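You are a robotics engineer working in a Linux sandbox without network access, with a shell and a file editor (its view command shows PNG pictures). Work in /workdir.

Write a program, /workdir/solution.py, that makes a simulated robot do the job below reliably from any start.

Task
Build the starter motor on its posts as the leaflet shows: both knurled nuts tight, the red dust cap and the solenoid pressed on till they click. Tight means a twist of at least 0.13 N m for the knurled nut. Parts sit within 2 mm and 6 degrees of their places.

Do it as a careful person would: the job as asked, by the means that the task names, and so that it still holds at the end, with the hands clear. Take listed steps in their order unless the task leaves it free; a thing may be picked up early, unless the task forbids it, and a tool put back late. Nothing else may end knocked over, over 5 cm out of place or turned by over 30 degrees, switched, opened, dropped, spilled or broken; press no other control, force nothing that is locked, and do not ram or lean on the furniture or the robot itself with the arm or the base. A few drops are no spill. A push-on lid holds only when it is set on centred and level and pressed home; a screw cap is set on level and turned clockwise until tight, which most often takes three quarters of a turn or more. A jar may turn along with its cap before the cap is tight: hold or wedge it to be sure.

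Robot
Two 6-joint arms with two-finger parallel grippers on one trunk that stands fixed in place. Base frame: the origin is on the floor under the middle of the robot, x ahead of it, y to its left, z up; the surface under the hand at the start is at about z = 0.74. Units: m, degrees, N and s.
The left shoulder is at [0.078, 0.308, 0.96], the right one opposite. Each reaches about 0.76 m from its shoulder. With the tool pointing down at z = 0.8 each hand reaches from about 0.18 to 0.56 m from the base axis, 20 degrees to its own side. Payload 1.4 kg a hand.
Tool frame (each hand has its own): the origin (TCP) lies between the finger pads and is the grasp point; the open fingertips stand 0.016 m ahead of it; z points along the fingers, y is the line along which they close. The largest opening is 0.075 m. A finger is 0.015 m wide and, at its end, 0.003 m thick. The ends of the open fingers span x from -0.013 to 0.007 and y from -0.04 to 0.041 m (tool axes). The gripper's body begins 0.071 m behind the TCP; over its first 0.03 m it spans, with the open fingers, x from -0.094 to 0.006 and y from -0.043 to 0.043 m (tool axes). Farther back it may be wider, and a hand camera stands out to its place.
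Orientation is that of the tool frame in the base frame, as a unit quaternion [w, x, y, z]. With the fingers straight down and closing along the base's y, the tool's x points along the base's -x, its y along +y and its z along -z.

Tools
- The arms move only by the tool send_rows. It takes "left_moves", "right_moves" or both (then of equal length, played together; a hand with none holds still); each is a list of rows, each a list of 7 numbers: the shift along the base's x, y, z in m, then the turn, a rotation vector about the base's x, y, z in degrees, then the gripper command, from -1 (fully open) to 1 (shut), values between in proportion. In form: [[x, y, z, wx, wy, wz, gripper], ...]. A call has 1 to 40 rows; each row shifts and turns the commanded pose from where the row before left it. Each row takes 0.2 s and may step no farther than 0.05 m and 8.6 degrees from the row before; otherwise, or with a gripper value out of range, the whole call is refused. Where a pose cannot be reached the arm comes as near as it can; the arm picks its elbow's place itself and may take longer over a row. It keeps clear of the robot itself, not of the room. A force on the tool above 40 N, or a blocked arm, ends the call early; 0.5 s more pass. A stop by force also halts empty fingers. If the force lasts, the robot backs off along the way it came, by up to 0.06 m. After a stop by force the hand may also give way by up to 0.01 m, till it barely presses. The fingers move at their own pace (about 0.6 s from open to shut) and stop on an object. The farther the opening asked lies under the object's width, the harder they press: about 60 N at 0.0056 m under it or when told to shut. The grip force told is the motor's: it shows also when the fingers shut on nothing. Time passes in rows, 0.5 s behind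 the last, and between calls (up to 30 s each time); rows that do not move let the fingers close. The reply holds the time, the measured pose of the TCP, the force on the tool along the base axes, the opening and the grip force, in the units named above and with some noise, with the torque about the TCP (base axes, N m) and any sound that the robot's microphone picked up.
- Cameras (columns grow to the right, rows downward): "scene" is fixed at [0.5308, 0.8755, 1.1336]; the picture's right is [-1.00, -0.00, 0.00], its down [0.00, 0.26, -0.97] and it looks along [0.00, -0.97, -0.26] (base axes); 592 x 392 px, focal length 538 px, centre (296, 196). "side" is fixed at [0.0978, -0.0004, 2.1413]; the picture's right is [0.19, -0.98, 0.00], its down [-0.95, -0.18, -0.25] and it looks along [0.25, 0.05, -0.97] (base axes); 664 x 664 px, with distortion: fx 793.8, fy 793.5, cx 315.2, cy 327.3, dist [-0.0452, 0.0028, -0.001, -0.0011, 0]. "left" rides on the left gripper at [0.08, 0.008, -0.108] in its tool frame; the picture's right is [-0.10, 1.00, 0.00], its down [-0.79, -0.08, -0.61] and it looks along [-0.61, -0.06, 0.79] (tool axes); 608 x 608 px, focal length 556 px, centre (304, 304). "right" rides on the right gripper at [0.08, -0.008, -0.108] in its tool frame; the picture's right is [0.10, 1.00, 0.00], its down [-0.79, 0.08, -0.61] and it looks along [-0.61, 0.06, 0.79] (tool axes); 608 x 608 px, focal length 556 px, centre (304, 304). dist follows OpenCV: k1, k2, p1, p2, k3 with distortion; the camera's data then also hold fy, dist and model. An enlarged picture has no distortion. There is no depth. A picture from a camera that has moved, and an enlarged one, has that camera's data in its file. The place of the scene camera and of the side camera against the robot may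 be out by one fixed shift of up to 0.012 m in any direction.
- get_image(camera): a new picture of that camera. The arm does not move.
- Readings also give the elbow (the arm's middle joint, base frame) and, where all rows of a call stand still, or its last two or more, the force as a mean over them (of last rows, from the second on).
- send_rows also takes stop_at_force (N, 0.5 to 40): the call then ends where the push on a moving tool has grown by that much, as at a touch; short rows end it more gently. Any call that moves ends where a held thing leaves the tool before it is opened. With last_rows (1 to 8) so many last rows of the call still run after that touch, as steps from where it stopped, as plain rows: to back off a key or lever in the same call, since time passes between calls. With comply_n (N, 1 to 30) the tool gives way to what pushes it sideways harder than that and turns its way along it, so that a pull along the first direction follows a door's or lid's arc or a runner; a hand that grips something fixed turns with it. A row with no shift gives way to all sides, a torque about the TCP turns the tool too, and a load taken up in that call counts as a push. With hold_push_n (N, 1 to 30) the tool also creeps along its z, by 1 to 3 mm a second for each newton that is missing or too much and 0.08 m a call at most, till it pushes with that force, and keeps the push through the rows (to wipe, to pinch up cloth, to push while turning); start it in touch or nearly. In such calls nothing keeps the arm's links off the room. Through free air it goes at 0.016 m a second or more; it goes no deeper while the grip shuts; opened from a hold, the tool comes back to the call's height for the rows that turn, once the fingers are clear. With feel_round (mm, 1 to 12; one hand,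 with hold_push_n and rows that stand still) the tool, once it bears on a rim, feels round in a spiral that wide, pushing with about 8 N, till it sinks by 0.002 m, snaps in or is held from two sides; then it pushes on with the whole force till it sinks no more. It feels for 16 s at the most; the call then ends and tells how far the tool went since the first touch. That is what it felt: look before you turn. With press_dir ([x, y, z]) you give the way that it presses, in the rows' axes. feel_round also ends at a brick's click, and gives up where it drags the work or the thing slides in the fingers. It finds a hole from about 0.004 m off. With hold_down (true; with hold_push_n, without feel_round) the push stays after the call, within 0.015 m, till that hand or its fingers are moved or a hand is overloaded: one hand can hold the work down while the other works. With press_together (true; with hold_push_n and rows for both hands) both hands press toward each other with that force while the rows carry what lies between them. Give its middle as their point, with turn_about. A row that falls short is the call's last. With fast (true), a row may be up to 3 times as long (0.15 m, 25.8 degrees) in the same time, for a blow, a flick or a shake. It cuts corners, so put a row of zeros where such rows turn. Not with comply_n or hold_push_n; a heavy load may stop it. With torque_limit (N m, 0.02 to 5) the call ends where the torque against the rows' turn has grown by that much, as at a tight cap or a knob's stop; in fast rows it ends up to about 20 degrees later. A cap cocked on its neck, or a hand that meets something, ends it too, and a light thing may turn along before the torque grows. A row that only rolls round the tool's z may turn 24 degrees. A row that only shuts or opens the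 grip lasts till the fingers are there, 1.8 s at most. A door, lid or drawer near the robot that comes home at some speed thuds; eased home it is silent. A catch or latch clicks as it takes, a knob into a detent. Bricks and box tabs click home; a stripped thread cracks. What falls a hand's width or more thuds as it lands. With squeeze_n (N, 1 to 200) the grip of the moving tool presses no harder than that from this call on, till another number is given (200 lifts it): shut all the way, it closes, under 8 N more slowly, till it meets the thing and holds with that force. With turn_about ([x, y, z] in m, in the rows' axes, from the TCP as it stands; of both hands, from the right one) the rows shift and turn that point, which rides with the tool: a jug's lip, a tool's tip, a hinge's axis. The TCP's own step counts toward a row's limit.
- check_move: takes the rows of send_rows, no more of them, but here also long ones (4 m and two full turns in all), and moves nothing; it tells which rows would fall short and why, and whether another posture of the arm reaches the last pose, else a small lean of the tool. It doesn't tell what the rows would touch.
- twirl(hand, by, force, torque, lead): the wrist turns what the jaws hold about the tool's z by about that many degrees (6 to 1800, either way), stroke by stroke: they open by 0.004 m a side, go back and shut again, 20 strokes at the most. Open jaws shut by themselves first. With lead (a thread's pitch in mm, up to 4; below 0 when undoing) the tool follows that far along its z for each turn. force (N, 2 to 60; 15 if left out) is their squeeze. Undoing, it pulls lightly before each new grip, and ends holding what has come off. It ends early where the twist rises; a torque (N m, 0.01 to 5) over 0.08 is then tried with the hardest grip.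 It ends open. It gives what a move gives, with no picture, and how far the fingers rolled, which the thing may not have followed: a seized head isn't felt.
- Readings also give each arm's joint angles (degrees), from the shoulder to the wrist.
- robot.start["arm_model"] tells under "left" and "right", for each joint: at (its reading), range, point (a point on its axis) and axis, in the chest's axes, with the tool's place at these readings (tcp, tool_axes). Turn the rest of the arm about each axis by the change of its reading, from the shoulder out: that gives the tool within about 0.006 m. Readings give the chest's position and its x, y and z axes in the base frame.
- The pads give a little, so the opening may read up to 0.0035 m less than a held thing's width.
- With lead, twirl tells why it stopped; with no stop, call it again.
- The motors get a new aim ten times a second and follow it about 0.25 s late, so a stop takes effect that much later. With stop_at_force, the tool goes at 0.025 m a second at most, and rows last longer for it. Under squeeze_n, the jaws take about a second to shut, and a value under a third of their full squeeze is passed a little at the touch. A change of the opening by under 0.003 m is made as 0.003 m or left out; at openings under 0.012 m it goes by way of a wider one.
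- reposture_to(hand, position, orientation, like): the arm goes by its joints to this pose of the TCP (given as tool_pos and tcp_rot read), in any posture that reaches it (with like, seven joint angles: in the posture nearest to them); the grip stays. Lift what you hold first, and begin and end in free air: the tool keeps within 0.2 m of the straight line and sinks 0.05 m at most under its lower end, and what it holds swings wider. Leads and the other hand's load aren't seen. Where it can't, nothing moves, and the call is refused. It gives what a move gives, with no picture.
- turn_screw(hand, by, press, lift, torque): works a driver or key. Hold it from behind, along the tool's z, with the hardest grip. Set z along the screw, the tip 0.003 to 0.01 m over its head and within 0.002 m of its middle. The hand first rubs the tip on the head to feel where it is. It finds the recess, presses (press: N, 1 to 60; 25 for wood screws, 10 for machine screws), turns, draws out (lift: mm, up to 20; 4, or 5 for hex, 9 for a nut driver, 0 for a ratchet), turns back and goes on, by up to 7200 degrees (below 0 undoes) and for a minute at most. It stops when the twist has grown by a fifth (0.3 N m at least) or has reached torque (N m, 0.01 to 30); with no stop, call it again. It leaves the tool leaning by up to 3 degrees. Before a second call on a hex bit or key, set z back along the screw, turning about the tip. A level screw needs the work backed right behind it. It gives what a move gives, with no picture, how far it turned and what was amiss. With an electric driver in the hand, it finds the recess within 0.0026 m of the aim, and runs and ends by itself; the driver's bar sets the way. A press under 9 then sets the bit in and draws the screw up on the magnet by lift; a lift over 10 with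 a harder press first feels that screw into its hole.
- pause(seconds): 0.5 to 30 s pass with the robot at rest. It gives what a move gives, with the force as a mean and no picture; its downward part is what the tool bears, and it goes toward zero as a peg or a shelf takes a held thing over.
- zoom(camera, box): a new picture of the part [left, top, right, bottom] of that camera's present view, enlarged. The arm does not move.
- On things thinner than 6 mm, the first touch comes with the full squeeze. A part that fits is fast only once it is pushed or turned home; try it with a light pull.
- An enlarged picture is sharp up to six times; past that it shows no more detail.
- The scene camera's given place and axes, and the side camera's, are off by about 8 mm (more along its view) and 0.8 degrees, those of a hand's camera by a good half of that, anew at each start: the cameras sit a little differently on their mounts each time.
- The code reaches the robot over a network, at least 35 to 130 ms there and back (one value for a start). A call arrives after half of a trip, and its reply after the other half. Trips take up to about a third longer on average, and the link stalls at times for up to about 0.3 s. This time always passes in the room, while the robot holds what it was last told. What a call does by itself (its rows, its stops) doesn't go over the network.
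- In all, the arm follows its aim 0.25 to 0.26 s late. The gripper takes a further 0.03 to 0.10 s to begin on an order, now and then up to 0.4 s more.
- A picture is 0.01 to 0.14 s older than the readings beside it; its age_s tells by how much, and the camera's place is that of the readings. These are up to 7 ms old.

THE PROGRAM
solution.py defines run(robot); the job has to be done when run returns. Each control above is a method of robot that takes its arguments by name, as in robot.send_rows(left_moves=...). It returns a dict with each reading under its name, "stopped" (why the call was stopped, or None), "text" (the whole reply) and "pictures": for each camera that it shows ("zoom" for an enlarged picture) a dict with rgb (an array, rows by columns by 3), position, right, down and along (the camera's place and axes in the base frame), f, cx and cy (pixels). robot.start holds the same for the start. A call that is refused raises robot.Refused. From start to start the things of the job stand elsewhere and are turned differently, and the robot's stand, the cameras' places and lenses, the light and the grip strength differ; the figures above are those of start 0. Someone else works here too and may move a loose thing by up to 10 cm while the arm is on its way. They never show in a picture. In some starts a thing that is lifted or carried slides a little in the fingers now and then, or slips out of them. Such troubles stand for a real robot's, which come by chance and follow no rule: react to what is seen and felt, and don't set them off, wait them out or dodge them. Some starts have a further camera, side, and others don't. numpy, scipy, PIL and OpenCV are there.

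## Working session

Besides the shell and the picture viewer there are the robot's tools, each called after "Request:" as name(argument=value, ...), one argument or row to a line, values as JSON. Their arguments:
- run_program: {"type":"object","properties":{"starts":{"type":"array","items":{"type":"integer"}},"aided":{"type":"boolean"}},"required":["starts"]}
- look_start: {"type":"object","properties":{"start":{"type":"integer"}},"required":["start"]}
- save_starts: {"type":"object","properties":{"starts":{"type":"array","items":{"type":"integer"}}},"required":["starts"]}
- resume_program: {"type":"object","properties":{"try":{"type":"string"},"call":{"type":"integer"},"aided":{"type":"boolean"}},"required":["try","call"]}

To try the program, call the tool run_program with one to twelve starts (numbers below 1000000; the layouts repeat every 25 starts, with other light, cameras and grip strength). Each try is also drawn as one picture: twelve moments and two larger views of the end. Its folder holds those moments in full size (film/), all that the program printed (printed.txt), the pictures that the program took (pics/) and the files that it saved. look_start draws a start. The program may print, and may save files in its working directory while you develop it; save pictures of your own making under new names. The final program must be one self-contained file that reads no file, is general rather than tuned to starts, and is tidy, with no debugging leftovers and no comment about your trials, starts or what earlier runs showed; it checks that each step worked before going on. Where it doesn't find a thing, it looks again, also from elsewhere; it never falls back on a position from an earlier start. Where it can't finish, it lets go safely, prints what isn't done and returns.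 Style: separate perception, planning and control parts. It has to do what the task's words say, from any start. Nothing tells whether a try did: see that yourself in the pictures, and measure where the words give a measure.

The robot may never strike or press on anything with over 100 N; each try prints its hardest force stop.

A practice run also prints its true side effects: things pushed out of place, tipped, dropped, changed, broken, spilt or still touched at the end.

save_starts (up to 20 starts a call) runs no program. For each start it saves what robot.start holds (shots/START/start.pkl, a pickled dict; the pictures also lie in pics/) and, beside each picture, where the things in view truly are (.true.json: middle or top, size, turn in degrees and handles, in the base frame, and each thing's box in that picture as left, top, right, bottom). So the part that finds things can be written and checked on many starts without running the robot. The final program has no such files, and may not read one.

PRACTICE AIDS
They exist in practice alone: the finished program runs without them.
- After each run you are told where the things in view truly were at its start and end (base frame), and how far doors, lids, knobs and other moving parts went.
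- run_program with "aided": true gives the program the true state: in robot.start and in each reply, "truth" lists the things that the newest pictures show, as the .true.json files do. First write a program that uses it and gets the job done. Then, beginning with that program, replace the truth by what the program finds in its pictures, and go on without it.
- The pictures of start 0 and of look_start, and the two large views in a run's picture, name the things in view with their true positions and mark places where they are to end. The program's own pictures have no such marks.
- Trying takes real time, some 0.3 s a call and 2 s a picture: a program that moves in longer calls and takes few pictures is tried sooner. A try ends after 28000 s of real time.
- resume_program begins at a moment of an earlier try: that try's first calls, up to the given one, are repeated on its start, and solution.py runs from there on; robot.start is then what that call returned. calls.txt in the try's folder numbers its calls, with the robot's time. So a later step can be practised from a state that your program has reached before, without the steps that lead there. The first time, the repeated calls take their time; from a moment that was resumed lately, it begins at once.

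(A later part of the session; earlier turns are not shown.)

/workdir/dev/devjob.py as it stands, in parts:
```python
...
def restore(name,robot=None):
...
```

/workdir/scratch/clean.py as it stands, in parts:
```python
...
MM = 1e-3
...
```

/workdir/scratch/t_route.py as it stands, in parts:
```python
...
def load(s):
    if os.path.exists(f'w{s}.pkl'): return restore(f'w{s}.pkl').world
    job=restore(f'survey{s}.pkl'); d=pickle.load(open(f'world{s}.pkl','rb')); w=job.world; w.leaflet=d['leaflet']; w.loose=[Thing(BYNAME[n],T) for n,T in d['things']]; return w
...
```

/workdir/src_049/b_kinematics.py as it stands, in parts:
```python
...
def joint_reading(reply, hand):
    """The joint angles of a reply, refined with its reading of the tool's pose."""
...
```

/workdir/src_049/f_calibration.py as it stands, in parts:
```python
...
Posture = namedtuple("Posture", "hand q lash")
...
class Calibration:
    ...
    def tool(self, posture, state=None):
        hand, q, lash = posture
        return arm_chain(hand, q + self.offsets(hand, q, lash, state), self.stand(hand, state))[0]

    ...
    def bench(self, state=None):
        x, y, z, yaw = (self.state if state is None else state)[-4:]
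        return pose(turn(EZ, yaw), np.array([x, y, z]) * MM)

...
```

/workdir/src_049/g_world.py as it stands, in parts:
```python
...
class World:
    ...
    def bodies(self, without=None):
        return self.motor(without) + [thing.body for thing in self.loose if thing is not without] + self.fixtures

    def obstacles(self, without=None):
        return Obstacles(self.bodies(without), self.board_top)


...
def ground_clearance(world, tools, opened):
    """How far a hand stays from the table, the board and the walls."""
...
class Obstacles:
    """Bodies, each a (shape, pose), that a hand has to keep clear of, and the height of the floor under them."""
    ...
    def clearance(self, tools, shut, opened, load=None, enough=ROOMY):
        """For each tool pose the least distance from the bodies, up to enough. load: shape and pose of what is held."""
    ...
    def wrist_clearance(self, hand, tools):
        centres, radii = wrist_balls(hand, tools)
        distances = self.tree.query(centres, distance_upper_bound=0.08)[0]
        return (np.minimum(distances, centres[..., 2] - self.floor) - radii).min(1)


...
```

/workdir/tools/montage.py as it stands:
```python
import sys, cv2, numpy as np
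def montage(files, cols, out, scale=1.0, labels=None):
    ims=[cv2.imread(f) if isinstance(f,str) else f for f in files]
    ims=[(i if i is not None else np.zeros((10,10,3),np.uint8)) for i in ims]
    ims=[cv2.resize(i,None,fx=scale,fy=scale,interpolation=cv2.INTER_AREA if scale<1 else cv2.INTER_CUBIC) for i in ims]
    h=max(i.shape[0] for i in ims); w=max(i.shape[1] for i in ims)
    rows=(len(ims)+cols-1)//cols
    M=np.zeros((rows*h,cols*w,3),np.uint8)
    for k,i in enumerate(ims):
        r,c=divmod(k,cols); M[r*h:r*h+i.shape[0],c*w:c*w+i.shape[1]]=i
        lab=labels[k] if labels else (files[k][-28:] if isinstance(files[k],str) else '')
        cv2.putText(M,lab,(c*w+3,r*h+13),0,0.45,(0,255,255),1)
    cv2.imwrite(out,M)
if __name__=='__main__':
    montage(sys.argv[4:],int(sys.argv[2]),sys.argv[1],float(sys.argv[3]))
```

```bash
cd /workdir && awk '$1>=150 && $1<=260' runs/049_start70/notes.txt | cut -c1-210 | head -120
```

```text
150 479.3 lifted lag 2.214147992597416 strain [-0.23 -0.25  0.14  0.    0.05 -0.2 ]
151 480.3 lifted lag 2.229644507420199 strain [-0.22 -0.17  0.37 -0.05  0.07 -0.22]
152 512.4 load score [0.72 0.69] n [169 169] anchors [0.8  0.75] moved [-0.03  0.03 -0.63 -0.67  0.29  7.51]
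153 512.4 miss miss [-1.47  1.44 -4.57 -0.27  0.13  0.7 ] foot [ 2.04 -2.11 81.07]
154 514.8 load score [0.68 0.68] n [169 168] anchors [0.81 0.72] moved [ 0.03  0.   -0.07 -0.18 -0.11  0.04]
155 514.8 miss miss [-0.17  0.55  0.97 -0.35  0.08  0.15] foot [ 0.73 -1.24 75.53]
156 516.3 swing foot [-0.49  0.4  70.43] strain [-0.1  -0.27  0.26  0.03 -0.16 -0.03]
157 517.2 load score [0.65 0.49] n [170 169] anchors [0.8  0.71] moved [ 0.02 -0.07 -0.19 -0.77 -0.05 -0.49]
158 517.2 miss miss [ 0.49 -0.62  0.43 -0.26 -0.28  0.67] foot [ 0.07 -0.09 72.07]
159 520.3 load score [0.67 0.59] n [172 170] anchors [0.81 0.72] moved [-0.03  0.01  0.1  -0.    0.09  0.12]
160 520.3 miss miss [-0.44  0.28 -1.63 -0.13  0.03  0.12] foot [ 1.01 -0.98 74.13]
161 521.9 swing foot [ 0.72 -0.58 70.03] strain [ 0.02  0.3   0.26  0.06 -0.35 -0.15]
162 522.9 swing foot [-0.02  0.12 67.84] strain [-0.01  0.28  0.24  0.01 -0.36 -0.14]
163 524.0 swing foot [-0.37  0.47 67.12] strain [ 0.11  0.04  0.66 -0.41 -0.3  -0.08]
164 524.0 load score [0.62 0.82] n [166 147] anchors [0.8  0.69] moved [ -0.06  -2.7    0.96 -20.71  -0.02  -2.  ]
165 524.0 caught? foot [ 0.03 -2.62 67.03] tilt 20.034985710412162 last 67.5
166 526.4 load score [0.62 0.71] n [165 168] anchors [0.8  0.69] moved [-0.03  0.08  0.3   0.06  0.02  0.1 ]
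167 526.4 TROUBLE trouble the planet gear has shifted in the hand
168 530.0 == kind planet gear hand left cost 1.4 tilt -20.0 lift 0.0 direct False
169 548.4 set over 2.5242579656611364 strain [-0.16  1.49 -0.27 -0.22  0.33 -0.29]
170 550.5 == kind planet gear hand left cost 5.2 tilt -25.0 lift 0.01 direct True
171 556.5 locate score [0.8] n [223] moved [-1.56 -3.01  0.28  0.2   0.49  0.36] paint 0.59
172 560.5 touch before -0.3505609451556202 error -0.4608302396892361 strain [-0.1   0.64  0.23 -0.6   0.06  0.11]
173 561.7 at grip miss [ 0.12 -0.73  0.2  -0.29 -0.1   0.07]
174 563.7 shut width 0.0139 miss [ 0.21 -0.69  0.18 -0.25 -0.09  0.12]
175 564.6 lifted lag 1.5114619998872876 strain [-0.07 -0.37  0.24 -0.01  0.05  0.04]
176 565.6 lifted lag 1.841167484042025 strain [-0.05 -0.31  0.21  0.17  0.04  0.09]
177 575.9 load score [0.7  0.83] n [172 174] anchors [0.81 0.74] moved [ 0.28  0.82 -0.93 -0.45 -0.41  5.51]
178 575.9 miss miss [ 0.48 -0.14 -8.62 -0.34  0.48  0.41] foot [ 0.32 -0.22 85.12]
179 580.1 load score [0.73 0.74] n [172 173] anchors [0.79 0.75] moved [-0.03 -0.02  0.01 -0.09  0.15 -0.36]
180 580.1 miss miss [ 0.09 -0.55  1.81 -0.31 -0.32  0.56] foot [ 0.71  0.19 74.69]
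181 581.7 swing foot [ 2.29 -0.91 74.23] strain [-0.03  0.29 -0.22  0.54  0.13 -0.24]
182 582.7 swing foot [ 0.57 -0.43 70.57] strain [-0.02 -0.12 -0.16  0.36  0.25 -0.12]
183 583.6 load score [0.75 0.72] n [172 175] anchors [0.8  0.77] moved [ 0.03 -0.05  0.02 -0.01 -0.12  0.06]
184 583.6 miss miss [ 0.46 -0.13 -0.2  -0.33 -0.9   0.34] foot [ 0.37 -0.24 72.7 ]
185 585.2 swing foot [-0.89 -0.57 67.1 ] strain [-0.08 -0.06  0.25 -0.05  0.53 -0.12]
186 585.2 load score [0.76 0.75] n [163 164] anchors [0.8  0.75] moved [ 0.04  0.08  0.15  0.76 -0.28  0.15]
187 585.2 caught? foot [-0.12 -0.2  67.73] tilt 1.578328482465299 last 68.05179008853602
188 589.0 after score [0.81 0.77] n [215 141] moved [ 0.67 -0.2   0.12  0.87 -0.45 -0.45] anchors [0.74 0.72] paint 0.83
189 589.0 == kind planet gear hand left cost 6.4 tilt -20.0 lift 0.01 direct True
190 598.8 blocked strain [-0.09  2.69  0.04  1.3   1.63  0.01]
191 599.9 TROUBLE trouble the hand has met something
192 599.9 == kind planet gear hand left cost 7.6 tilt -20.0 lift 0.01 direct True
193 605.9 blocked strain [-0.09  1.85  1.24  0.88  1.85  0.33]
194 606.7 TROUBLE trouble the hand has met something
195 606.7 == kind planet gear hand left cost 8.8 tilt -20.0 lift 0.01 direct True
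196 613.2 locate score [0.58] n [220] moved [-1.53  2.26 -0.15  0.07 -1.84  4.29] paint 0.75
197 615.2 blocked strain [-0.37  3.91  2.21 -0.92  2.96 -0.36]
198 616.2 TROUBLE trouble the hand has met something
199 617.2 == kind planet gear hand right cost 2.6 tilt 10.0 lift 0.0 direct False
200 625.1 locate score [0.86] n [208] moved [-1.22 -0.72  0.24  3.34 -4.48 12.49] paint 0.83
201 631.6 at grip miss [ 0.41 -0.6  -0.15 -0.33  0.67  0.12]
202 633.8 shut width 0.0139 miss [ 1.65 -0.48 -0.1  -0.39  0.36  0.07]
203 634.7 lifted lag 0.8154578241004096 strain [ 0.01  0.04  0.22 -0.5  -0.03 -0.03]
204 635.7 lifted lag 1.5524876620851003 strain [ 0.05  0.1   0.02 -0.44  0.19 -0.07]
205 650.6 set over 1.8123362083434236 strain [-0.11  0.73 -0.06 -0.03 -0.05  0.05]
206 652.7 == kind planet gear hand left cost 4.3 tilt -20.0 lift 0.01 direct True
207 663.8 locate score [0.84] n [221] moved [-2.42 -0.66  0.27  0.03  0.52 -1.54] paint 0.66
208 667.6 touch before -0.6081241235540435 error -0.708159701498845 strain [ 0.11  0.66 -0.17 -0.86  0.21 -0.06]
209 670.2 at grip miss [ 0.07  0.04  0.17 -0.09 -0.46  0.21]
210 672.4 shut width 0.0147 miss [ 0.04  0.11  0.07  0.05 -0.46  0.35]
211 673.3 lifted lag 1.6214486872776255 strain [ 0.11 -0.25 -0.07  0.22  0.2  -0.06]
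212 674.3 lifted lag 0.8556620118318018 strain [ 0.12 -0.18  0.07  0.07  0.17 -0.06]
213 685.0 load score [0.71 0.78] n [186 143] anchors [0.78 0.7 ] moved [ 0.16  0.57 -0.82 -0.   -0.4  -2.22]
214 685.0 miss miss [ 1.62 -1.76 -7.09 -0.17 -0.07  0.15] foot [-0.8   1.33 83.59]
215 689.3 load score [0.71 0.7 ] n [187 142] anchors [0.77 0.71] moved [ 0.12  0.   -0.06 -0.11 -0.39 -0.43]
216 689.3 miss miss [ 0.15  0.47  0.42  0.16  0.78 -0.72] foot [ 0.69 -0.88 76.08]
217 690.8 swing foot [-0.36 -0.28 73.01] strain [-0.04  0.32 -0.41  0.43  0.05  0.11]
218 691.8 swing foot [-0.44 -0.13 72.94] strain [-0.04  0.42 -0.38  0.36  0.03  0.01]
219 691.8 load score [0.73 0.69] n [183 143] anchors [0.79 0.71] moved [ 0.02  0.01 -0.17 -0.35 -0.03  0.07]
220 691.8 miss miss [ 1.09 -0.34 -0.9   0.32  0.64 -0.68] foot [-0.23 -0.09 73.4 ]
221 694.5 load score [0.69 0.7 ] n [185 141] anchors [0.79 0.72] moved [ 0.02  0.02 -0.03  0.12 -0.02  0.13]
222 694.5 miss miss [ 0.26 -0.42  0.65 -0.3   0.02 -2.73] foot [ 0.6  -0.   71.85]
223 696.1 swing foot [-0.87  0.51 67.7 ] strain [ 0.03  0.16 -0.22  0.28  0.03 -0.09]
224 697.1 swing foot [-0.9   0.74 66.57] strain [ 0.05  0.12 -0.25  0.38  0.   -0.11]
225 697.1 load score [0.71 0.75] n [181 109] anchors [0.78 0.7 ] moved [-0.06  0.02  0.25  0.87  0.16 -0.26]
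226 697.1 caught? foot [-0.25  0.23 67.18] tilt 1.617829131587125 last 67.83219231796913
227 700.5 after score [0.82 0.79] n [211 138] moved [ 0.15 -0.25  0.16  0.86 -0.67 10.43] anchors [0.79 0.73] paint 0.83
228 700.5 == kind planet gear hand left cost 3.0 tilt 20.0 lift 0.0 direct False
229 708.8 locate score [0.87] n [202] moved [ 1.13 -0.42  0.19 -1.62 -4.62  3.38] paint 0.88
230 714.4 at grip miss [-0.18  0.02 -0.82  0.06  0.42  0.11]
231 716.4 shut width 0.0139 miss [ 0.25 -0.18 -1.03  0.01  0.31  0.2 ]
232 717.4 lifted lag 5.691368990345314 strain [-0.02 -0.53  0.02 -0.33 -0.14 -0.18]
233 718.5 lifted lag 1.7280890861070541 strain [ 0.12  0.22 -0.28  0.35 -0.08  0.08]
234 729.2 set over 2.215075883124973 strain [ 0.12  1.23  0.38 -1.44 -0.01  0.15]
235 731.3 == kind planet gear hand left cost 3.5 tilt -15.0 lift 0.01 direct True
236 734.5 locate score [0.87] n [213] moved [-0.32  0.03  0.29  0.16  0.55 21.4 ] paint 0.8
237 738.5 touch before -1.051870824655854 error -1.0964301853789715 strain [ 0.01  0.62  0.37 -0.49  0.3   0.23]
238 742.6 at grip miss [ 0.42 -0.02 -0.03 -0.29  0.26 -0.79]
239 744.5 shut width 0.0139 miss [ 0.11  0.08  0.17 -0.27  0.35 -0.79]
240 745.5 lifted lag 0.5077218666182305 strain [ 0.08  0.13 -0.23  0.32  0.02  0.  ]
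241 746.5 lifted lag 1.1630729667952855 strain [-0.01  0.01 -0.2   0.43 -0.02  0.01]
242 758.6 load score [0.72 0.75] n [168 179] anchors [0.76 0.77] moved [-0.06 -0.81 -0.6  -0.34 -0.15 -1.72]
243 758.6 miss miss [-1.41  1.56 -7.34  0.49  0.06 -0.06] foot [ 2.02 -2.2  83.84]
244 760.9 load score [0.73 0.74] n [169 179] anchors [0.77 0.74] moved [-0.03  0.01 -0.08  0.8  -0.03 -0.23]
245 760.9 miss miss [ 0.43  0.26  0.47 -0.94 -0.49  0.23] foot [ 0.16 -0.91 76.03]
246 762.5 swing foot [-1.39  0.83 70.47] strain [-0.   -0.25 -0.18  0.19  0.09  0.01]
247 763.4 load score [0.72 0.79] n [167 178] anchors [0.77 0.74] moved [ 0.   -0.09 -0.03 -0.66 -0.04 -0.19]
248 763.4 miss miss [ 1.7  -0.96 -0.31 -1.   -1.2   0.62] foot [-1.1   0.27 72.81]
249 766.2 load score [0.71 0.78] n [171 182] anchors [0.76 0.73] moved [-0.02  0.02 -0.01  0.03  0.11  0.05]
250 766.2 miss miss [ 0.68 -0.04 -0.26 -0.75 -1.42  1.59] foot [-0.07 -0.64 72.76]
251 767.8 swing foot [-0.84  0.27 65.38] strain [-0.07 -0.11  0.44  0.04  0.19 -0.01]
252 767.8 load score [0.67 0.54] n [159 123] anchors [0.77 0.71] moved [ 0.07  0.01  0.13  0.06 -0.11 -0.05]
253 767.8 caught? foot [-0.64  0.   65.91] tilt 2.3481830367267724 last 67.99383771238992
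254 771.4 after score [0.67 0.7 ] n [204  93] moved [-0.7  -0.33  0.22  0.49 -0.21 19.85] anchors [0.74 0.77] paint 0.91
255 789.0 planets score [0.65 0.61] n [228 227] moved [-0.15 -0.01  0.1   0.01  0.02 -0.03]
256 789.0 == kind gear cover plate hand left cost 2.2 tilt -40.0 lift 0.0 direct True
257 794.9 locate score [0.78] n [361] moved [-1.49 -0.25 -0.31  0.03  2.63  0.07] paint 0.91
258 797.6 at grip miss [ 0.31  0.33 -0.75  0.11 -0.21  0.2 ]
259 799.2 shut width 0.0187 miss [ 0.64  0.02 -0.85  0.01 -0.28  0.23]
260 800.2 lifted lag 0.9907081403155353 strain [-0.13  0.15 -0.05  0.01  0.13 -0.07]
```

```bash
cd /workdir && cat tools/calls.py | head -30; cat dev/devjob.py; ls runs/049_start70/ | head -50; ls runs/049_start70/n | awk -F_ '$1>=186 && $1<=208'
```

```text
"""calls.py RUNFOLDER hand t0 t1 : the calls of a run in a span of time"""
import sys,pickle,numpy as np
sys.path.insert(0,'/workdir/src')
L=pickle.load(open('/workdir/runs/'+sys.argv[1]+'/log.pkl','rb')); h=sys.argv[2]; a,b=map(float,sys.argv[3:5])
np.set_printoptions(precision=1,suppress=True,linewidth=200)
for e in L:
    r=e['reply']
    if h+'_width' in r and a<r['t']<b:
        st=e['aims'] and e['aims'][h][0]-np.delete(r[h+'_joint angles'],2)
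        print(e['n'],e['call'][:6],r['t'],np.array(r[h+'_tool_pos'])*1000,'w',r[h+'_width'],'F',r[h+'_wrist_force'],'aim-q',st,r.get('stopped') or '',r.get('heard') or '',[(k[0],len(v)) for k,v in e['kw'].items() if 'moves' in k])
"""The job with notes and overlay pictures, for practice runs."""
import sys,os,time,pickle,traceback
for p in ('src','dev','tools'): sys.path.insert(0,'/workdir/'+p)
from p_job import *
import devnote
from montage import montage
np.set_printoptions(precision=2,suppress=True,linewidth=200)
LOG=open('notes.txt','w')
def devlog(*w): print(*w,file=LOG,flush=True)
def draw(v,items,occ):
    im=(255*(v.rgb[:,:,::-1]/255.)**.75).astype(np.uint8).copy()
    for (sh,T),col in zip(items,((0,255,0),(255,0,255),(0,255,255))):
        P=seen_edges(sh,T,v,occ+[b for b in items if b[0] is not sh],most=1500)[0]
        for u in v.project(apply(T,P)): cv2.circle(im,(int((u[0]-.5)*16),int((u[1]-.5)*16)),10,col,-1,cv2.LINE_AA,4)
    return im
class DevJob(Job):
    count=0
    def __init__(self,robot):
        super().__init__(robot); devnote.HOOK[0]=self.note
    def note(self,tag,views=(),shapes=(),**kw):
        self.count+=1; out=[]
        for k,x in kw.items():
            if k=='fit': out.append('score %s n %s'%(x.scores,x.counts.astype(int)))
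            elif k in('moved','miss','sd'): out.append('%s %s'%(k,np.r_[x[:3]/MM,np.degrees(x[3:])]))
            else: out.append('%s %s'%(k,x))
        devlog('%3d %.1f'%(self.count,self.rig.reply['t']),tag,*out)
        if views:
            os.makedirs('n',exist_ok=True)
            ims=[draw(v,[(sh,Ts[i]) for sh,Ts in shapes],[]) for i,v in enumerate(views)]
            cv2.imwrite('n/%03d_%s.jpg'%(self.count,tag.replace(' ','_')),np.hstack(ims),[1,88])
            dump(self,'n/%03d.pkl'%self.count,views=list(views),shapes=[Ts for _,Ts in shapes])
BYNAME={k.name:k for k in KINDS}; BYNAME['starter armature']=ARMATURE
import copyreg
def kind_named(n): return BYNAME[n]
copyreg.pickle(Kind,lambda k:(kind_named,(k.name,)))
def unpack_view(d,jpg):
    v=View.__new__(View); v.__dict__=d; v.rgb=cv2.imdecode(jpg,1); v.paint_maps={}; v.hands=[]; v.__dict__.setdefault('balance',None); return v
copyreg.pickle(View,lambda v:(unpack_view,({k:x for k,x in v.__dict__.items() if k not in('rgb','store','paint_maps','hands')},cv2.imencode('.jpg',np.ascontiguousarray(v.rgb),[1,96,cv2.IMWRITE_JPEG_SAMPLING_FACTOR,cv2.IMWRITE_JPEG_SAMPLING_FACTOR_444])[1])))
def dump(job,name,**more):
    w=job.world; sh=w._shape; w._shape=(-1,None)
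    pickle.dump(dict(world=w,arms=job.rig.arms,cal=job.calibration.__dict__,lenses={h:View(np.zeros((8,8,3),np.uint8),v.f,v.centre,v.camera) for h,v in job.sight.lenses.items()},reply={k:v for k,v in job.rig.reply.items() if k!='pictures'},count=job.count,
        balances=job.sight.balances,table=job.scout.table,last_seen=job.last_seen,nuts_tight=job.nuts_tight,**more),open(name,'wb')); w._shape=sh
def restore(name,robot=None):
    d=pickle.load(open(name,'rb')); job=DevJob.__new__(DevJob); job.robot=robot; job.count=d['count']
    for v in d['lenses'].values(): v.rgb=np.zeros((608,608,3),np.uint8); v.size=np.array([608,608])
    job.calibration=Calibration.__new__(Calibration); job.calibration.__dict__=d['cal']; job.calibration.adopt(job.calibration.state)
    job.rig=Rig.__new__(Rig); job.rig.__dict__.update(robot=robot,calibration=job.calibration,reply=d['reply'],arms=d['arms'],heard='')
    job.world=d['world']; job.sight=Sight.__new__(Sight); job.sight.__dict__.update(robot=robot,rig=job.rig,calibration=job.calibration,lenses=d['lenses'],world=job.world,balances=d.get('balances',{}))
    job.mover=Mover(job.rig,job.calibration,job.world); devnote.HOOK[0]=job.note; job.scout=Scout(job); job.scout.table=d.get('table'); job.last_seen=d.get('last_seen',{}); job.nuts_tight=d.get('nuts_tight',False)
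    for k,x in World(np.eye(4)).__dict__.items(): job.world.__dict__.setdefault(k,x)
    for v in d.get('views',()): v.hands=job.sight.hands(v.posture.hand)
    job.saved=d; job.seat_sights=itertools.cycle(globals().get("SEAT_SIGHTS",())); return job
class Counting:
    """wraps the robot, counts calls"""
    def __init__(s,robot,n=0): s._r=robot; s.start=robot.start; s.Refused=robot.Refused; s.n=n; s.real=0; s.log=[]; s.job=None
    def __getattr__(s,k):
        f=getattr(s._r,k)
        def g(**kw):
            t=time.time(); r=f(**kw); s.n+=1; s.real+=time.time()-t; s.last=r
            s.log.append(dict(n=s.n,real=time.time()-t,call=k,kw=kw,reply={a:b for a,b in r.items() if a not in('pictures','truth')},postures=s.job and {h:a.posture for h,a in s.job.rig.arms.items()},aims=s.job and {h:(a.aim.copy(),a.way.copy()) for h,a in s.job.rig.arms.items()}))
            return r
        return g
def drive(robot,state=None,last=18,patch=None):
    """state: None (from the start) or a pkl to restore"""
    import resource
    t0=time.time(); robot=Counting(robot)
    if state:
        job=restore(state,robot); robot.n=job.saved['call']; job.rig.take_reply(robot.start)
        for h in HANDS: job.rig.resync(h)
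    else: job=DevJob(robot)
    robot.job=job
    def stamp(tag):
        dump(job,f'{tag}.pkl',call=robot.n); devlog('STEP',tag,'call',robot.n,'t %.0f real %.0f in calls %.0f cpu %.0f MB %d'%(job.rig.reply['t'],time.time()-t0,robot.real,time.process_time(),resource.getrusage(0).ru_maxrss//1000))
    class Enough(Exception): pass
    def build(step):
        i=len(job.world.built); stamp(f's{i}')
        if i>=last: raise Enough
        Job.build(job,step)
    def tighten(): stamp('nuts'); Job.tighten(job)
    def find(kinds,area):
        V=job.scout.views; before=list(job.world.loose); ok=Scout.find(job.scout,kinds,area); loose=job.world.loose; job.world.loose=before
        dump(job,'find%03d.pkl'%job.count,views=V,kinds=kinds,area=area); job.world.loose=loose
        devlog('FOUND',', '.join('%s %.2f %s t%.0f'%(t.kind.name,t.score,(t.middle/MM).round().astype(int),angle_between(t.T[:3,2],EZ)) for t in loose if t not in before)); return ok
    job.build,job.tighten,job.scout.find=build,tighten,find
    try:
        if patch: patch(job)
        try:
            if not state: job.prepare()
            job.assemble(); devlog('DONE')
        except Stuck as trouble: devlog('GAVE UP',trouble,job.left_to_do()[:1]); dump(job,'crash.pkl',call=robot.n)
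        job.stand_clear()
    except Enough: pass
    except Exception:
        devlog('CRASH',traceback.format_exc()); dump(job,'crash.pkl',call=robot.n)
    stamp('end'); pickle.dump(robot.log,open('log.pkl','wb'))
import glob,json
def views_of_run(run,cal):
    """all hand-camera pictures of a run (not resumed) with poses by a calibration"""
    d='/workdir/runs/'+run; L=pickle.load(open(d+'/log.pkl','rb')); files=[f for f in sorted(glob.glob(d+'/pics/*.png')) if '/000_' not in f]; out=[]; last=None
    for e in L:
        if e['call'] in('get_image','zoom'):
            f=files.pop(0); j=json.load(open(f[:-4]+'.json')); h=e['kw']['camera']
            if h not in HANDS: continue
            p=e.get('postures',{}).get(h) or Posture(h,joint_reading(last,h),0)
            v=View(cv2.imread(f)[:,:,::-1].copy(),j['f'],(j['cx'],j['cy']),cal.camera(p)); v.posture=p; v.width=last[h+'_width']; v.file=f; out.append(v)
        elif 'left_width' in e['reply']: last=e['reply']
    return out
calls.txt
end.pkl
film
film.png
find063.pkl
find112.pkl
find289.pkl
log.pkl
n
notes.txt
nuts.pkl
pics
printed.txt
s0.pkl
s1.pkl
s10.pkl
s11.pkl
s12.pkl
s13.pkl
s14.pkl
s15.pkl
s16.pkl
s17.pkl
s2.pkl
s3.pkl
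s4.pkl
s5.pkl
s6.pkl
s7.pkl
s8.pkl
s9.pkl
solution.py
186.pkl
186_load.jpg
188.pkl
188_after.jpg
196.pkl
196_locate.jpg
200.pkl
200_locate.jpg
207.pkl
207_locate.jpg
```

```bash
cd /workdir && cat src/j_arms.py src/m_mover.py
```

```text
from f_calibration import *
from i_routes import *

FRICTION = np.array([0.16, 0.48, 0.36, 0.25, 0.28, 0.22])
STIFFNESS = np.radians([75, 70, 75, 10.5, 10.5, 10.5])
STEP_SCATTER = np.array([0.16, 0.10, 0.11, 0.10, 0.09, 0.08])
BLOCKING_STRAIN = np.array([1.3, 1.8, 2.0, 4.0, 3.5, 3.0])
JOINT_SETS = np.array(list(itertools.product((False, True), repeat=6))[1:])
SHOULDER_JOINT = np.eye(6)[1]


class Stuck(Exception):
    """Something that was tried did not work out."""


class NoWay(Stuck):
    """An arm has no clear way to where it should go."""


class BadGrip(Stuck):
    """A part can't be put in its place as the hand holds it."""


class Lost(Stuck):
    """A part has left the hand or the place where it was."""

    def __init__(self, kind, where, how):
        super().__init__(f"the {kind.name} {how}")
        self.kind, self.where = kind, where


def grip_value(opening):
    return float(np.clip(1 - 2 * opening / FULL_OPENING, -1, 1))


class Arm:
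    """One arm: what it was told, what it reads, and what it holds.

    Each joint trails its aim by a bias and by its friction, on the side given by way. The orders sent lie beyond
    the aims by what the joints give under a force: the load's weight, less any push. lash tells on which side of its
    play the first joint lies. fix takes the calibrated tool pose to the true one as last seen near here. exit lists
    the points through which the tool gets back into free air."""

    def __init__(self, hand, reply):
        self.hand, self.grip, self.load = hand, -1.0, None
        self.q = joint_reading(reply, hand)
        self.aim, self.told, self.way = self.q.copy(), self.q.copy(), np.zeros(6)
        self.bias, self.friction = np.zeros(6), FRICTION.copy()
        self.lash, self.fix, self.push, self.astray, self.exit = 0.0, np.eye(4), 0.0, False, []
        self.free_twists = []
        self.read(reply)

    def read(self, reply, passing=()):
        q = joint_reading(reply, self.hand)
        first = [self.q[0], *(p[0] for p in passing if abs(p[0] - q[0]) > 0.8), q[0]]
        for change in np.diff(first):
            self.lash = float(np.clip(self.lash + change * (abs(change) > 0.04) / USUAL_PLAY, -1, 1))
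        self.q, self.width = q, reply[self.hand + "_width"]

    def hold(self, load):
        self.load, self.push, self.bias = load, 0.0, self.bias * (self.weight < 0.3)

    @property
    def weight(self):
        return self.load.kind.grams * 9.81e-3 if self.load else 0.0

    @property
    def posture(self):
        return Posture(self.hand, self.q, self.lash)

    @property
    def strain(self):
        """By how many degrees each joint is held back from its aim, beyond what is usual."""
        return self.aim - self.q - self.bias - self.way * self.friction

    def is_held_back(self, by):
        """Whether the joints are strained beyond the usual, so that the tool lags by a distance."""
        lag = jacobian(self.hand, self.q, arm_chain(self.hand, self.q)[0][:3, 3])[:3] @ self.strain
        return bool((np.abs(self.strain) > BLOCKING_STRAIN).any() and np.linalg.norm(lag) > by)

    def learn_trail(self, before):
        """Learns from how the joints have come to rest after a move through free air."""
        surprise = np.clip(self.strain, -0.8, 0.8) * (np.abs(self.q - before) > 0.15)
        self.bias = np.clip(self.bias + 0.3 * surprise, -1.5, 1.5)
        self.friction = np.clip(self.friction + 0.17 * surprise * self.way, 0.5 * FRICTION, 2.2 * FRICTION)

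    def give(self, q, force):
        """By how many degrees the joints give way to a force on the middle of what the hand holds."""
        point = apply(arm_chain(self.hand, q)[0], self.load.middle if self.load else EZ * 0.012)
        return np.degrees(force @ jacobian(self.hand, q, point)[:3]) / STIFFNESS

    def order_for(self, aim):
        return aim + self.give(aim, EZ * (self.weight - self.push))

    def slack_aim(self):
        """An aim that urges the joints on less, so that a jolt leaves the arm where it is."""
        way, self.way = self.way, np.zeros(6)
        return self.aim - way * 0.7 * FRICTION

    def aims_along(self, joints):
        """Aims that take the joints through some angles. Joints that needn't move keep their aims."""
        aim, anchor, aims = self.aim.copy(), self.q.copy(), []
        for q in joints:
            moved = np.abs(q - anchor) > 0.1
            self.way[moved], anchor[moved] = np.sign(q - anchor)[moved], q[moved]
            aim[moved] = (q + self.bias + self.way * self.friction)[moved]
            aims.append(aim.copy())
        return aims

    def aim_after(self, step):
        """The aim for a small step of some joints. A joint that goes on the same way is always urged further."""
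        way = np.sign(step)
        change = self.q + step + self.bias + way * self.friction - self.aim
        change = way * np.maximum(way * change, np.maximum(0.6 * np.abs(step), 0.12))
        self.way = np.where(step != 0, way, self.way)
        return self.aim + change


class Rig:
    """Moves the arms, in true coordinates."""

    def __init__(self, robot, calibration):
        self.robot, self.calibration, self.reply = robot, calibration, robot.start
        self.arms, self.heard = {hand: Arm(hand, robot.start) for hand in HANDS}, ""

    def tool(self, hand):
        arm = self.arms[hand]
        return arm.fix @ self.calibration.tool(arm.posture)

    def joints(self, hand):
        return self.arms[hand].q + self.calibration.offsets(hand, self.arms[hand].q)

    def readings_at(self, hand, joints, lash=0.0):
        return np.array([q - self.calibration.offsets(hand, q, lash) for q in joints])

    def bodies(self, hand):
        """A hand as shapes, with what it holds."""
        arm, tool = self.arms[hand], self.tool(hand)
        held = [(arm.load.kind.shape, tool @ arm.load.T)] if arm.load else []
        return gripper_bodies(tool, arm.width) + held

    def take_reply(self, reply, aims=None):
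        self.reply = reply
        for hand, arm in self.arms.items():
            arm.read(reply, (aims or {}).get(hand, ()))

    def rebase(self, hand):
        arm = self.arms[hand]
        arm.told, arm.way, arm.push, arm.astray = arm.q.copy(), np.zeros(6), 0.0, True
        arm.aim = arm.q - arm.give(arm.q, EZ * arm.weight)

    def resync(self, hand):
        """Gives an arm in free air its order anew, whole, after a move that fell short left that order in doubt."""
        arm = self.arms[hand]
        arm.aim, arm.way = arm.q.copy(), np.zeros(6)
        order = arm.order_for(arm.aim)
        tool = arm_chain(hand, order, AS_READ)[0]
        try:
            self.take_reply(self.robot.reposture_to(hand=hand, position=tool[:3, 3].tolist(), like=np.insert(order, 2, 0).tolist(),
                                                    orientation=np.roll(Rotation.from_matrix(tool[:3, :3]).as_quat(), 1).tolist()))
            arm.told, arm.bias, arm.astray = order, np.zeros(6), False
        except self.robot.Refused:
            arm.aim = arm.told - arm.give(arm.q, EZ * arm.weight)

    def play(self, aims, pace=1.0, rest=0, free=False, grip=None, **options):
        """Takes the arms through their lists of aims together.

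        rest is the number of still rows after the move, and grip their grip; free says that nothing is touched."""
        before = {hand: self.arms[hand].q for hand in aims}
        rows = {}
        for hand, corners in aims.items():
            arm = self.arms[hand]
            tools, orders = [arm_chain(hand, arm.told)[0]], [arm.order_for(aim) for aim in corners]
            for a, b in zip([arm.told, *orders], orders):
                tools += joint_steps(hand, a, b, 0.048 * pace, 8.4 * pace)[1]
            tools = inv(ARM_STANDS[hand]) @ np.array(tools)
            rows[hand] = [[*(b[:3, 3] - a[:3, 3]).tolist(), *np.degrees(rotvec(b[:3, :3] @ a[:3, :3].T)).tolist(), arm.grip]
                          for a, b in zip(tools, tools[1:])]
            arm.aim, arm.told = corners[-1], orders[-1]
        count = max(map(len, rows.values())) + rest
        for hand in rows:
            self.arms[hand].grip = self.arms[hand].grip if grip is None else grip
            rows[hand] += [[0.0] * 6 + [self.arms[hand].grip]] * (count - len(rows[hand]))
        for first in range(0, count, 40):
            try:
                reply = self.robot.send_rows(**{hand + "_moves": rows[hand][first:first + 40] for hand in rows}, **options)
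            except self.robot.Refused as refusal:
                reply = {**self.reply, "stopped": str(refusal), "heard": ""}
            trouble = reply["stopped"] or any(words in reply["text"] for words in ("out of reach", "leant on"))
            self.heard += reply.get("heard") or ""
            self.take_reply(reply, aims if trouble or first + 40 >= count else None)
            for hand, arm in self.arms.items():
                lost = arm.load if arm.load and arm.width < max(0.35 * arm.load.width, arm.load.width - 9 * MM) else None
                if lost or (hand in aims and arm.load and "left the tool" in str(trouble)):
                    lost, arm.load = arm.load, None
                    self.rebase(hand)
                    raise Lost(lost.kind, apply(self.tool(hand), lost.middle), "has left the hand")
            if trouble:
                for hand in aims:
                    self.rebase(hand)
                note("stopped", text=[line for line in reply["text"].split("\n") if "stopped" in line or "out of reach" in line or "leant" in line])
                raise Stuck("a move was cut short")
        for hand in aims if free else ():
            arm = self.arms[hand]
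            if arm.is_held_back(17 * MM):
                note("blocked", strain=arm.strain)
                arm.way = np.zeros(6)
                self.play({hand: [arm.q.copy()]})
                raise Stuck("the hand has met something")
            if not arm.is_held_back(8 * MM):
                arm.learn_trail(before[hand])

    def travel(self, paths, pace=1.0):
        """Follows paths of true joint angles through free air."""
        for hand in paths:
            self.arms[hand].fix, self.arms[hand].exit = np.eye(4), []
            if self.arms[hand].astray:
                self.resync(hand)
        self.play({hand: self.arms[hand].aims_along(self.readings_at(hand, path)) for hand, path in paths.items()}, pace, rest=2, free=True)

    def motor_angles(self, hand, tools):
        """The readings at which the tool is at some true poses."""
        arm = self.arms[hand]
        joints = solve_joints(hand, inv(arm.fix) @ np.array(tools))[0]
        lash = np.clip(arm.lash + (joints[-1, 0] - self.joints(hand)[0]) / USUAL_PLAY, -1, 1)
        return np.clip(self.readings_at(hand, joints, lash), JOINT_LOW - 1, JOINT_HIGH + 1)

    def follow(self, hand, tools, **options):
        self.play({hand: self.arms[hand].aims_along(self.motor_angles(hand, tools))}, **options)

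    def go_straight(self, hand, goal, stride=0.02, **options):
        """Moves the tool along a line, by a stride a row."""
        start = self.tool(hand)
        distance, angle = gap(start, goal)
        shares = np.linspace(0, 1, int(max(distance / stride, angle / 6)) + 2)[1:]
        self.follow(hand, [blend(start, goal, s) for s in shares], **options)

    def step_joints(self, hand, step, **options):
        self.play({hand: [self.arms[hand].aim_after(step)]}, **options)

    def miss(self, hand, goal, point, tolerances):
        """How far a point of the tool is from where a goal pose has it, and the tool's turn, in tolerances."""
        tool = self.tool(hand)
        return motion_between(tool, goal, apply(tool, point)) / in_metres(tolerances)

    def is_within(self, hand, goal, point, tolerances):
        x, y, z, *turns = self.miss(hand, goal, point, tolerances)
        return max(math.hypot(x, y), abs(z), np.linalg.norm(turns)) < 1

    def settle(self, hand, goal, point, tolerances, tries=5):
        """Brings the tool to a pose within tolerances (mm and degrees, base axes), moving as few joints as it can."""
        for _ in range(tries):
            if self.is_within(hand, goal, point, tolerances):
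                return True
            arm = self.arms[hand]
            rates = jacobian(hand, self.joints(hand), apply(self.calibration.tool(arm.posture), point))
            step = surest_step(rates / in_metres(tolerances)[:, None], self.miss(hand, goal, point, tolerances), arm.way)
            self.step_joints(hand, step, rest=1 + int(np.abs(step).max() > 0.6), free=True)
        return self.is_within(hand, goal, point, tolerances)

    def set_opening(self, hand, opening):
        self.arms[hand].grip = grip_value(opening)
        self.play({hand: [self.arms[hand].aim]})

    def let_go(self, hand, opening):
        arm = self.arms[hand]
        arm.hold(None)
        arm.grip = grip_value(opening)
        self.play({hand: [arm.slack_aim()]}, rest=1)

    def shut(self, hand, squeeze):
        self.play({hand: [self.arms[hand].slack_aim()]}, rest=1, grip=1.0, squeeze_n=squeeze)


def in_metres(tolerances):
    return np.r_[np.array(tolerances[:3]) * MM, np.radians(tolerances[3:])]


def surest_step(rates, miss, way):
    """The step of the joints that is likeliest to end near the goal, given how each joint that moves will scatter."""
    options = []
    for joints in JOINT_SETS:
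        used, step = rates[:, joints], np.zeros(6)
        step[joints] = np.linalg.solve(used.T @ used + 0.3 * np.eye(joints.sum()), used.T @ miss)
        scatter = rates * joints * (STEP_SCATTER + 0.04 * (step * way <= 0) + 0.04 * np.abs(step))
        spread, left = scatter @ scatter.T + 0.25 * np.eye(6), miss - rates @ step
        if np.abs(step[joints]).min() > 0.06 or joints.all():
            options.append((left @ np.linalg.solve(spread, left) + np.linalg.slogdet(spread)[1], step))
    return min(options, key=lambda option: option[0])[1]
from l_survey import *


class Mover:
    """Takes the arms through free air."""

    def __init__(self, rig, calibration, world):
        self.rig, self.calibration, self.world = rig, calibration, world

    def traveller(self, hand, opening=None, sweep=()):
        """sweep lists poses that the other hand is going to take."""
        arm, rival = self.rig.arms[hand], other(hand)
        balls = [arm_balls(rival, q) for q in [self.rig.joints(rival), *(solve_joints(rival, sweep)[0] if len(sweep) else ())]]
        return Traveller(self.world, hand, arm.width if opening is None else opening, arm.load and arm.load.body,
                         tuple(map(np.concatenate, zip(*balls))))

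    def set_opening(self, hand, opening):
        """Opens or shuts an empty hand, after lifting it to where there is room for that."""
        rig = self.rig
        if abs(rig.arms[hand].width - opening) > 2 * MM:
            traveller, here = self.traveller(hand), rig.joints(hand)
            widths = sorted((rig.arms[hand].width, opening))
            for joints in [here] + [traveller.lifted(here, up) for up in (0.03, 0.06, 0.1, 0.15)]:
                if traveller.obstacles.clearance(arm_chain(hand, joints)[0][None], *widths)[0] > 7 * MM:
                    break
            if joints is not here:
                self.go(hand, joints)
            rig.set_opening(hand, opening)

    def rise(self, hand):
        """Lifts a hand well above the table, and parks it."""
        traveller, here = self.traveller(hand), self.rig.joints(hand)
        up = self.world.board_top + 0.16 - self.rig.tool(hand)[2, 3]
        if up > 0.02:
            above = traveller.lifted(here, up)
            if traveller.room(arm_chain(hand, above)[0][None])[0] > 12 * MM:
                self.go(hand, above)
        self.park(hand)

    def park(self, hand):
        """Takes a hand out to its side, as far as the table reaches."""
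        tool = pose(leaning_tool(10 * SIDE[hand], 10), (0.3, 0.42 * SIDE[hand], 1.04))
        tool = shifted(tool, EY * SIDE[hand] * min(wall_gap(self.world, tool[None])[0] - 0.035, 0))
        if gap(self.rig.tool(hand), tool)[0] > 0.03:
            self.go(hand, solve_joints(hand, tool)[0][0], make_room=False)

    def park_both(self):
        """Takes both hands up and out to their sides, whichever of them can go first."""
        with contextlib.suppress(NoWay):
            self.rise(HANDS[0])
        for hand in HANDS[::-1]:
            self.rise(hand)

    def go(self, hand, joints, opening=None, make_room=True):
        """Takes an arm to some joint angles, parking the other if that is in the way."""
        if opening is not None:
            self.set_opening(hand, opening)
        traveller = self.traveller(hand)
        crowded = make_room and traveller.arm_gap(joints) < ARM_MARGIN + 30 * MM
        path = None if crowded else traveller.path(self.rig.joints(hand), joints)
        if path is None and make_room:
            self.park(other(hand))
            path = self.traveller(hand).path(self.rig.joints(hand), joints)
        if path is None:
            raise NoWay("there is no clear way")
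        self.rig.travel({hand: path[0]}, path[1] * (0.6 if self.rig.arms[hand].load else 1))

    def go_to(self, hand, tool, opening=None):
        joints, margin = solve_joints(hand, tool)
        if margin[0] < -3:
            raise Stuck("a pose is out of reach")
        self.go(hand, np.clip(joints[0], JOINT_LOW + 3, JOINT_HIGH - 3), opening)

    def make_room(self, hand, sweep):
        """Parks the other arm if it is near any of some poses that a hand is going to take."""
        traveller = self.traveller(hand)
        if min(map(traveller.arm_gap, solve_joints(hand, sweep)[0])) < ARM_MARGIN + 10 * MM:
            self.park(other(hand))

    def look_from(self, hand, points, distances, preference, occluders=(), sweep=()):
        """Takes a hand's camera to where it sees some points. Tells whether there is such a place."""
        choices = looking_tools(self.calibration.mount(hand), distances)
        joints = best_viewpoint(self.traveller(hand, FULL_OPENING, sweep), choices, points, occluders, preference,
                                self.rig.joints(hand))
        if joints is None:
            return False
        self.go(hand, joints, FULL_OPENING, make_room=False)
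        return True

    def watch(self, hand, points, tool, sweep):
        """Brings the other hand's camera to where it sees some points from the side while a hand works at them."""
        own = unit(points.mean(0) - apply(tool, self.calibration.mount(hand)[:3, 3]))

        def preference(lines):
            length = np.linalg.norm(lines, axis=1)
            return 1.5 * (lines @ own / length) ** 2 + 1.5 * np.abs(lines[:, 2] / length + 0.55) + 4 * length

        occluders = gripper_bodies(tool, self.rig.arms[hand].width) + [(CAMERA_BODY, tool)] + self.world.motor()
        try:
            if self.look_from(other(hand), points, (0.22, 0.26, 0.31, 0.37, 0.43, 0.5), preference, occluders, sweep):
                return [hand, other(hand)]
        except Stuck:
            self.back_out(other(hand))
        self.make_room(hand, sweep)
        return [hand]

    def back_out(self, hand):
        """Takes a hand back into free air after something has gone wrong."""
        rig, arm = self.rig, self.rig.arms[hand]
        arm.push, points, arm.exit = 0.0, arm.exit, []
        if not points and self.traveller(hand).room(rig.tool(hand)[None])[0] < 6 * MM:
            points = [rig.tool(hand)[:3, 3] + EZ * 0.04]
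        for point in points:
            try:
                rig.go_straight(hand, pose(rig.tool(hand)[:3, :3], point), 0.008, rest=1)
            except Lost:
                raise
            except Stuck:
                continue
```

```bash
cd /workdir && python3 tools/calls.py 049_start70 left 588 618 | cut -c1-220; cat > scratch/t_b70.py <<'EOF'
from t_route import *
job=restore('/workdir/runs/049_start70/s5.pkl'); w=job.world
print('bench',w.bench[:3,3]/MM,'board',w.board/MM)
for t in w.loose: print(t.kind.name,(t.middle/MM).round(),t.T[:3,2].round(2))
L=pickle.load(open('/workdir/runs/049_start70/log.pkl','rb'))
for e in L:
    r=e['reply']
    if 'left_width' in r and 588<r['t']<618 and e['postures']:
        p=Posture('left',joint_reading(r,'left'),0); T=job.calibration.tool(p)
        print(r['t'],(T[:3,3]/MM).round(),T[:3,2].round(2),'w',r['left_width'],'clear',[(round(Obstacles([b],w.board_top).clearance(T[None],r['left_width'],r['left_width'],enough=0.03)[0]/MM)) for b in w.bodies()], 'ground',ground_clearance(w,T[None],r['left_width']).round(4),'wrist',w.obstacles().wrist_clearance('left',T[None]).round(3), p.q.round())
EOF
cd scratch; python3 t_b70.py
```

```text
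319 send_r 589.0 [375.9  56.1 894.6] w 0.0197 F [-1.4, 0.5, -2.6] aim-q [-0.1 -0.8 -0.2  0.2  0.1 -0.3]   [('l', 5)]
322 send_r 593.9 [375.6  55.7 894.8] w 0.0338 F [0.0, 0.5, -1.1] aim-q [-0.2 -0.8 -0.2  0.1  0.1 -0.3]   [('l', 1)]
323 send_r 598.8 [594.  193.4 815.3] w 0.0338 F [-4.5, -1.1, 5.1] aim-q [-0.6  3.2  0.1  1.1  1.7 -0.1]   [('l', 18)]
324 send_r 599.9 [594.5 189.3 815.7] w 0.0338 F [-2.0, 0.1, -0.7] aim-q [-0.3  0.2 -0.5  0.6  0.4 -0.1]   [('l', 1)]
325 send_r 605.9 [594.6 192.8 813.5] w 0.034 F [3.3, -1.3, 7.1] aim-q [-0.6  2.4  1.3  0.7  1.9 -0.1]   [('l', 3)]
326 send_r 606.7 [594.2 190.2 815. ] w 0.0338 F [-10.3, 0.8, 0.3] aim-q [-0.2  0.1  0.  -0.2  0.2 -0.1]   [('l', 1)]
327 send_r 612.0 [594.8 192.2 813.1] w 0.0338 F [5.7, -0.2, 7.1] aim-q [-0.6  2.   2.2  0.4  2.  -0. ]   [('l', 3)]
328 send_r 613.2 [594.3 192.  812.6] w 0.0338 F [-4.9, -0.4, 6.2] aim-q [-0.6  2.3  2.7  0.3  2.5 -0.1]   [('l', 3)]
330 send_r 615.2 [594.8 190.7 812.1] w 0.0344 F [4.8, -1.0, 12.5] aim-q [-0.9  3.4  3.  -1.4  3.5 -0.5]   [('l', 6)]
331 send_r 616.2 [594.2 187.6 815.2] w 0.0338 F [-10.7, -0.4, -0.1] aim-q [-0.2  0.1  0.4 -0.6  0.5 -0. ]   [('l', 2)]
332 send_r 617.2 [594.9 189.3 814.6] w 0.034 F [3.8, -0.6, 5.7] aim-q [-0.8  1.8  0.4 -0.3  1.  -0.7]   [('l', 2)]
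bench [364.98  50.62 753.37] board [389.51  35.49]
dust cap [ 323. -152.  759.] [-0.  0.  1.]
armature [ 553. -126.  792.] [-0. -0.  1.]
solenoid [479.  41. 774.] [-0. -1.  0.]
brush plate [378. 203. 760.] [-0. -0.  1.]
end bracket [407. 360. 753.] [ 0. -0.  1.]
gear cover plate [236. 209. 757.] [-0.54  0.01  0.84]
solenoid plunger [222. -45. 763.] [ 0. -0.  1.]
knurled nut [ 276. -288.  747.] [ 0. -0.  1.]
knurled nut [ 479. -275.  747.] [0. 0. 1.]
planet gear [ 318. -298.  746.] [0.11 0.07 0.99]
return spring [562.  86. 751.] [ 0. -0.  1.]
planet gear [569. 196. 746.] [ 0.13 -0.05  0.99]
589.0 [366.  55. 897.] [-0.04 -0.4  -0.92] w 0.0197 clear [15, 30, 30, 30, 30, 30, 30, 30, 30, 30, 30, 30, 30, 30, 30, 30, 30, 30, 30, 30, 30] ground [0.13] wrist [0.25] [ 23.  22. 105.  45.  68.  96.]
593.9 [366.  55. 897.] [-0.04 -0.4  -0.92] w 0.0338 clear [9, 30, 30, 30, 30, 30, 30, 30, 30, 30, 30, 30, 30, 30, 30, 30, 30, 30, 30, 30, 30] ground [0.13] wrist [0.25] [ 23.  22. 105.  45.  68.  96.]
598.8 [586. 191. 819.] [ 0.02 -0.31 -0.95] w 0.0338 clear [30, 30, 30, 30, 30, 30, 30, 30, 30, 30, 30, 30, 30, 30, 30, 30, 30, 30, 30, 30, 30] ground [0.06] wrist [0.17] [  2.  70.  38.  70.  73. 102.]
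599.9 [587. 187. 819.] [ 0.02 -0.32 -0.95] w 0.0338 clear [30, 30, 30, 30, 30, 30, 30, 30, 30, 30, 30, 30, 30, 30, 30, 30, 30, 30, 30, 30, 30] ground [0.06] wrist [0.17] [  2.  69.  38.  69.  73. 102.]
605.9 [587. 191. 817.] [ 0.01 -0.32 -0.95] w 0.034 clear [30, 30, 30, 30, 30, 30, 30, 30, 30, 30, 30, 30, 30, 30, 30, 30, 30, 30, 30, 30, 30] ground [0.06] wrist [0.17] [  2.  70.  37.  71.  73. 102.]
606.7 [587. 188. 818.] [ 0.01 -0.32 -0.95] w 0.0338 clear [30, 30, 30, 30, 30, 30, 30, 30, 30, 30, 30, 30, 30, 30, 30, 30, 30, 30, 30, 30, 30] ground [0.06] wrist [0.17] [  2.  70.  37.  71.  73. 102.]
612.0 [587. 190. 816.] [ 0.01 -0.32 -0.95] w 0.0338 clear [30, 30, 30, 30, 30, 30, 30, 30, 30, 30, 30, 30, 30, 30, 30, 30, 30, 30, 30, 30, 30] ground [0.06] wrist [0.17] [  2.  71.  36.  71.  73. 102.]
613.2 [587. 190. 816.] [ 0.01 -0.33 -0.95] w 0.0338 clear [30, 30, 30, 30, 30, 30, 30, 30, 30, 30, 30, 30, 30, 30, 30, 30, 30, 30, 30, 30, 30] ground [0.06] wrist [0.17] [  2.  71.  36.  71.  72. 102.]
615.2 [587. 189. 815.] [ 0.06 -0.34 -0.94] w 0.0344 clear [30, 30, 30, 30, 30, 30, 30, 30, 30, 30, 30, 30, 30, 30, 30, 30, 30, 30, 30, 30, 30] ground [0.06] wrist [0.17] [  2.  65.  48.  62.  71. 103.]
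616.2 [586. 185. 819.] [ 0.06 -0.35 -0.93] w 0.0338 clear [30, 30, 30, 30, 30, 30, 30, 30, 30, 30, 30, 30, 30, 30, 30, 30, 30, 30, 30, 30, 30] ground [0.06] wrist [0.17] [  2.  65.  47.  62.  71. 103.]
617.2 [587. 187. 818.] [ 0.06 -0.36 -0.93] w 0.034 clear [30, 30, 30, 30, 30, 30, 30, 30, 30, 30, 30, 30, 30, 30, 30, 30, 30, 30, 30, 30, 30] ground [0.06] wrist [0.17] [  2.  65.  48.  62.  70. 102.]
```

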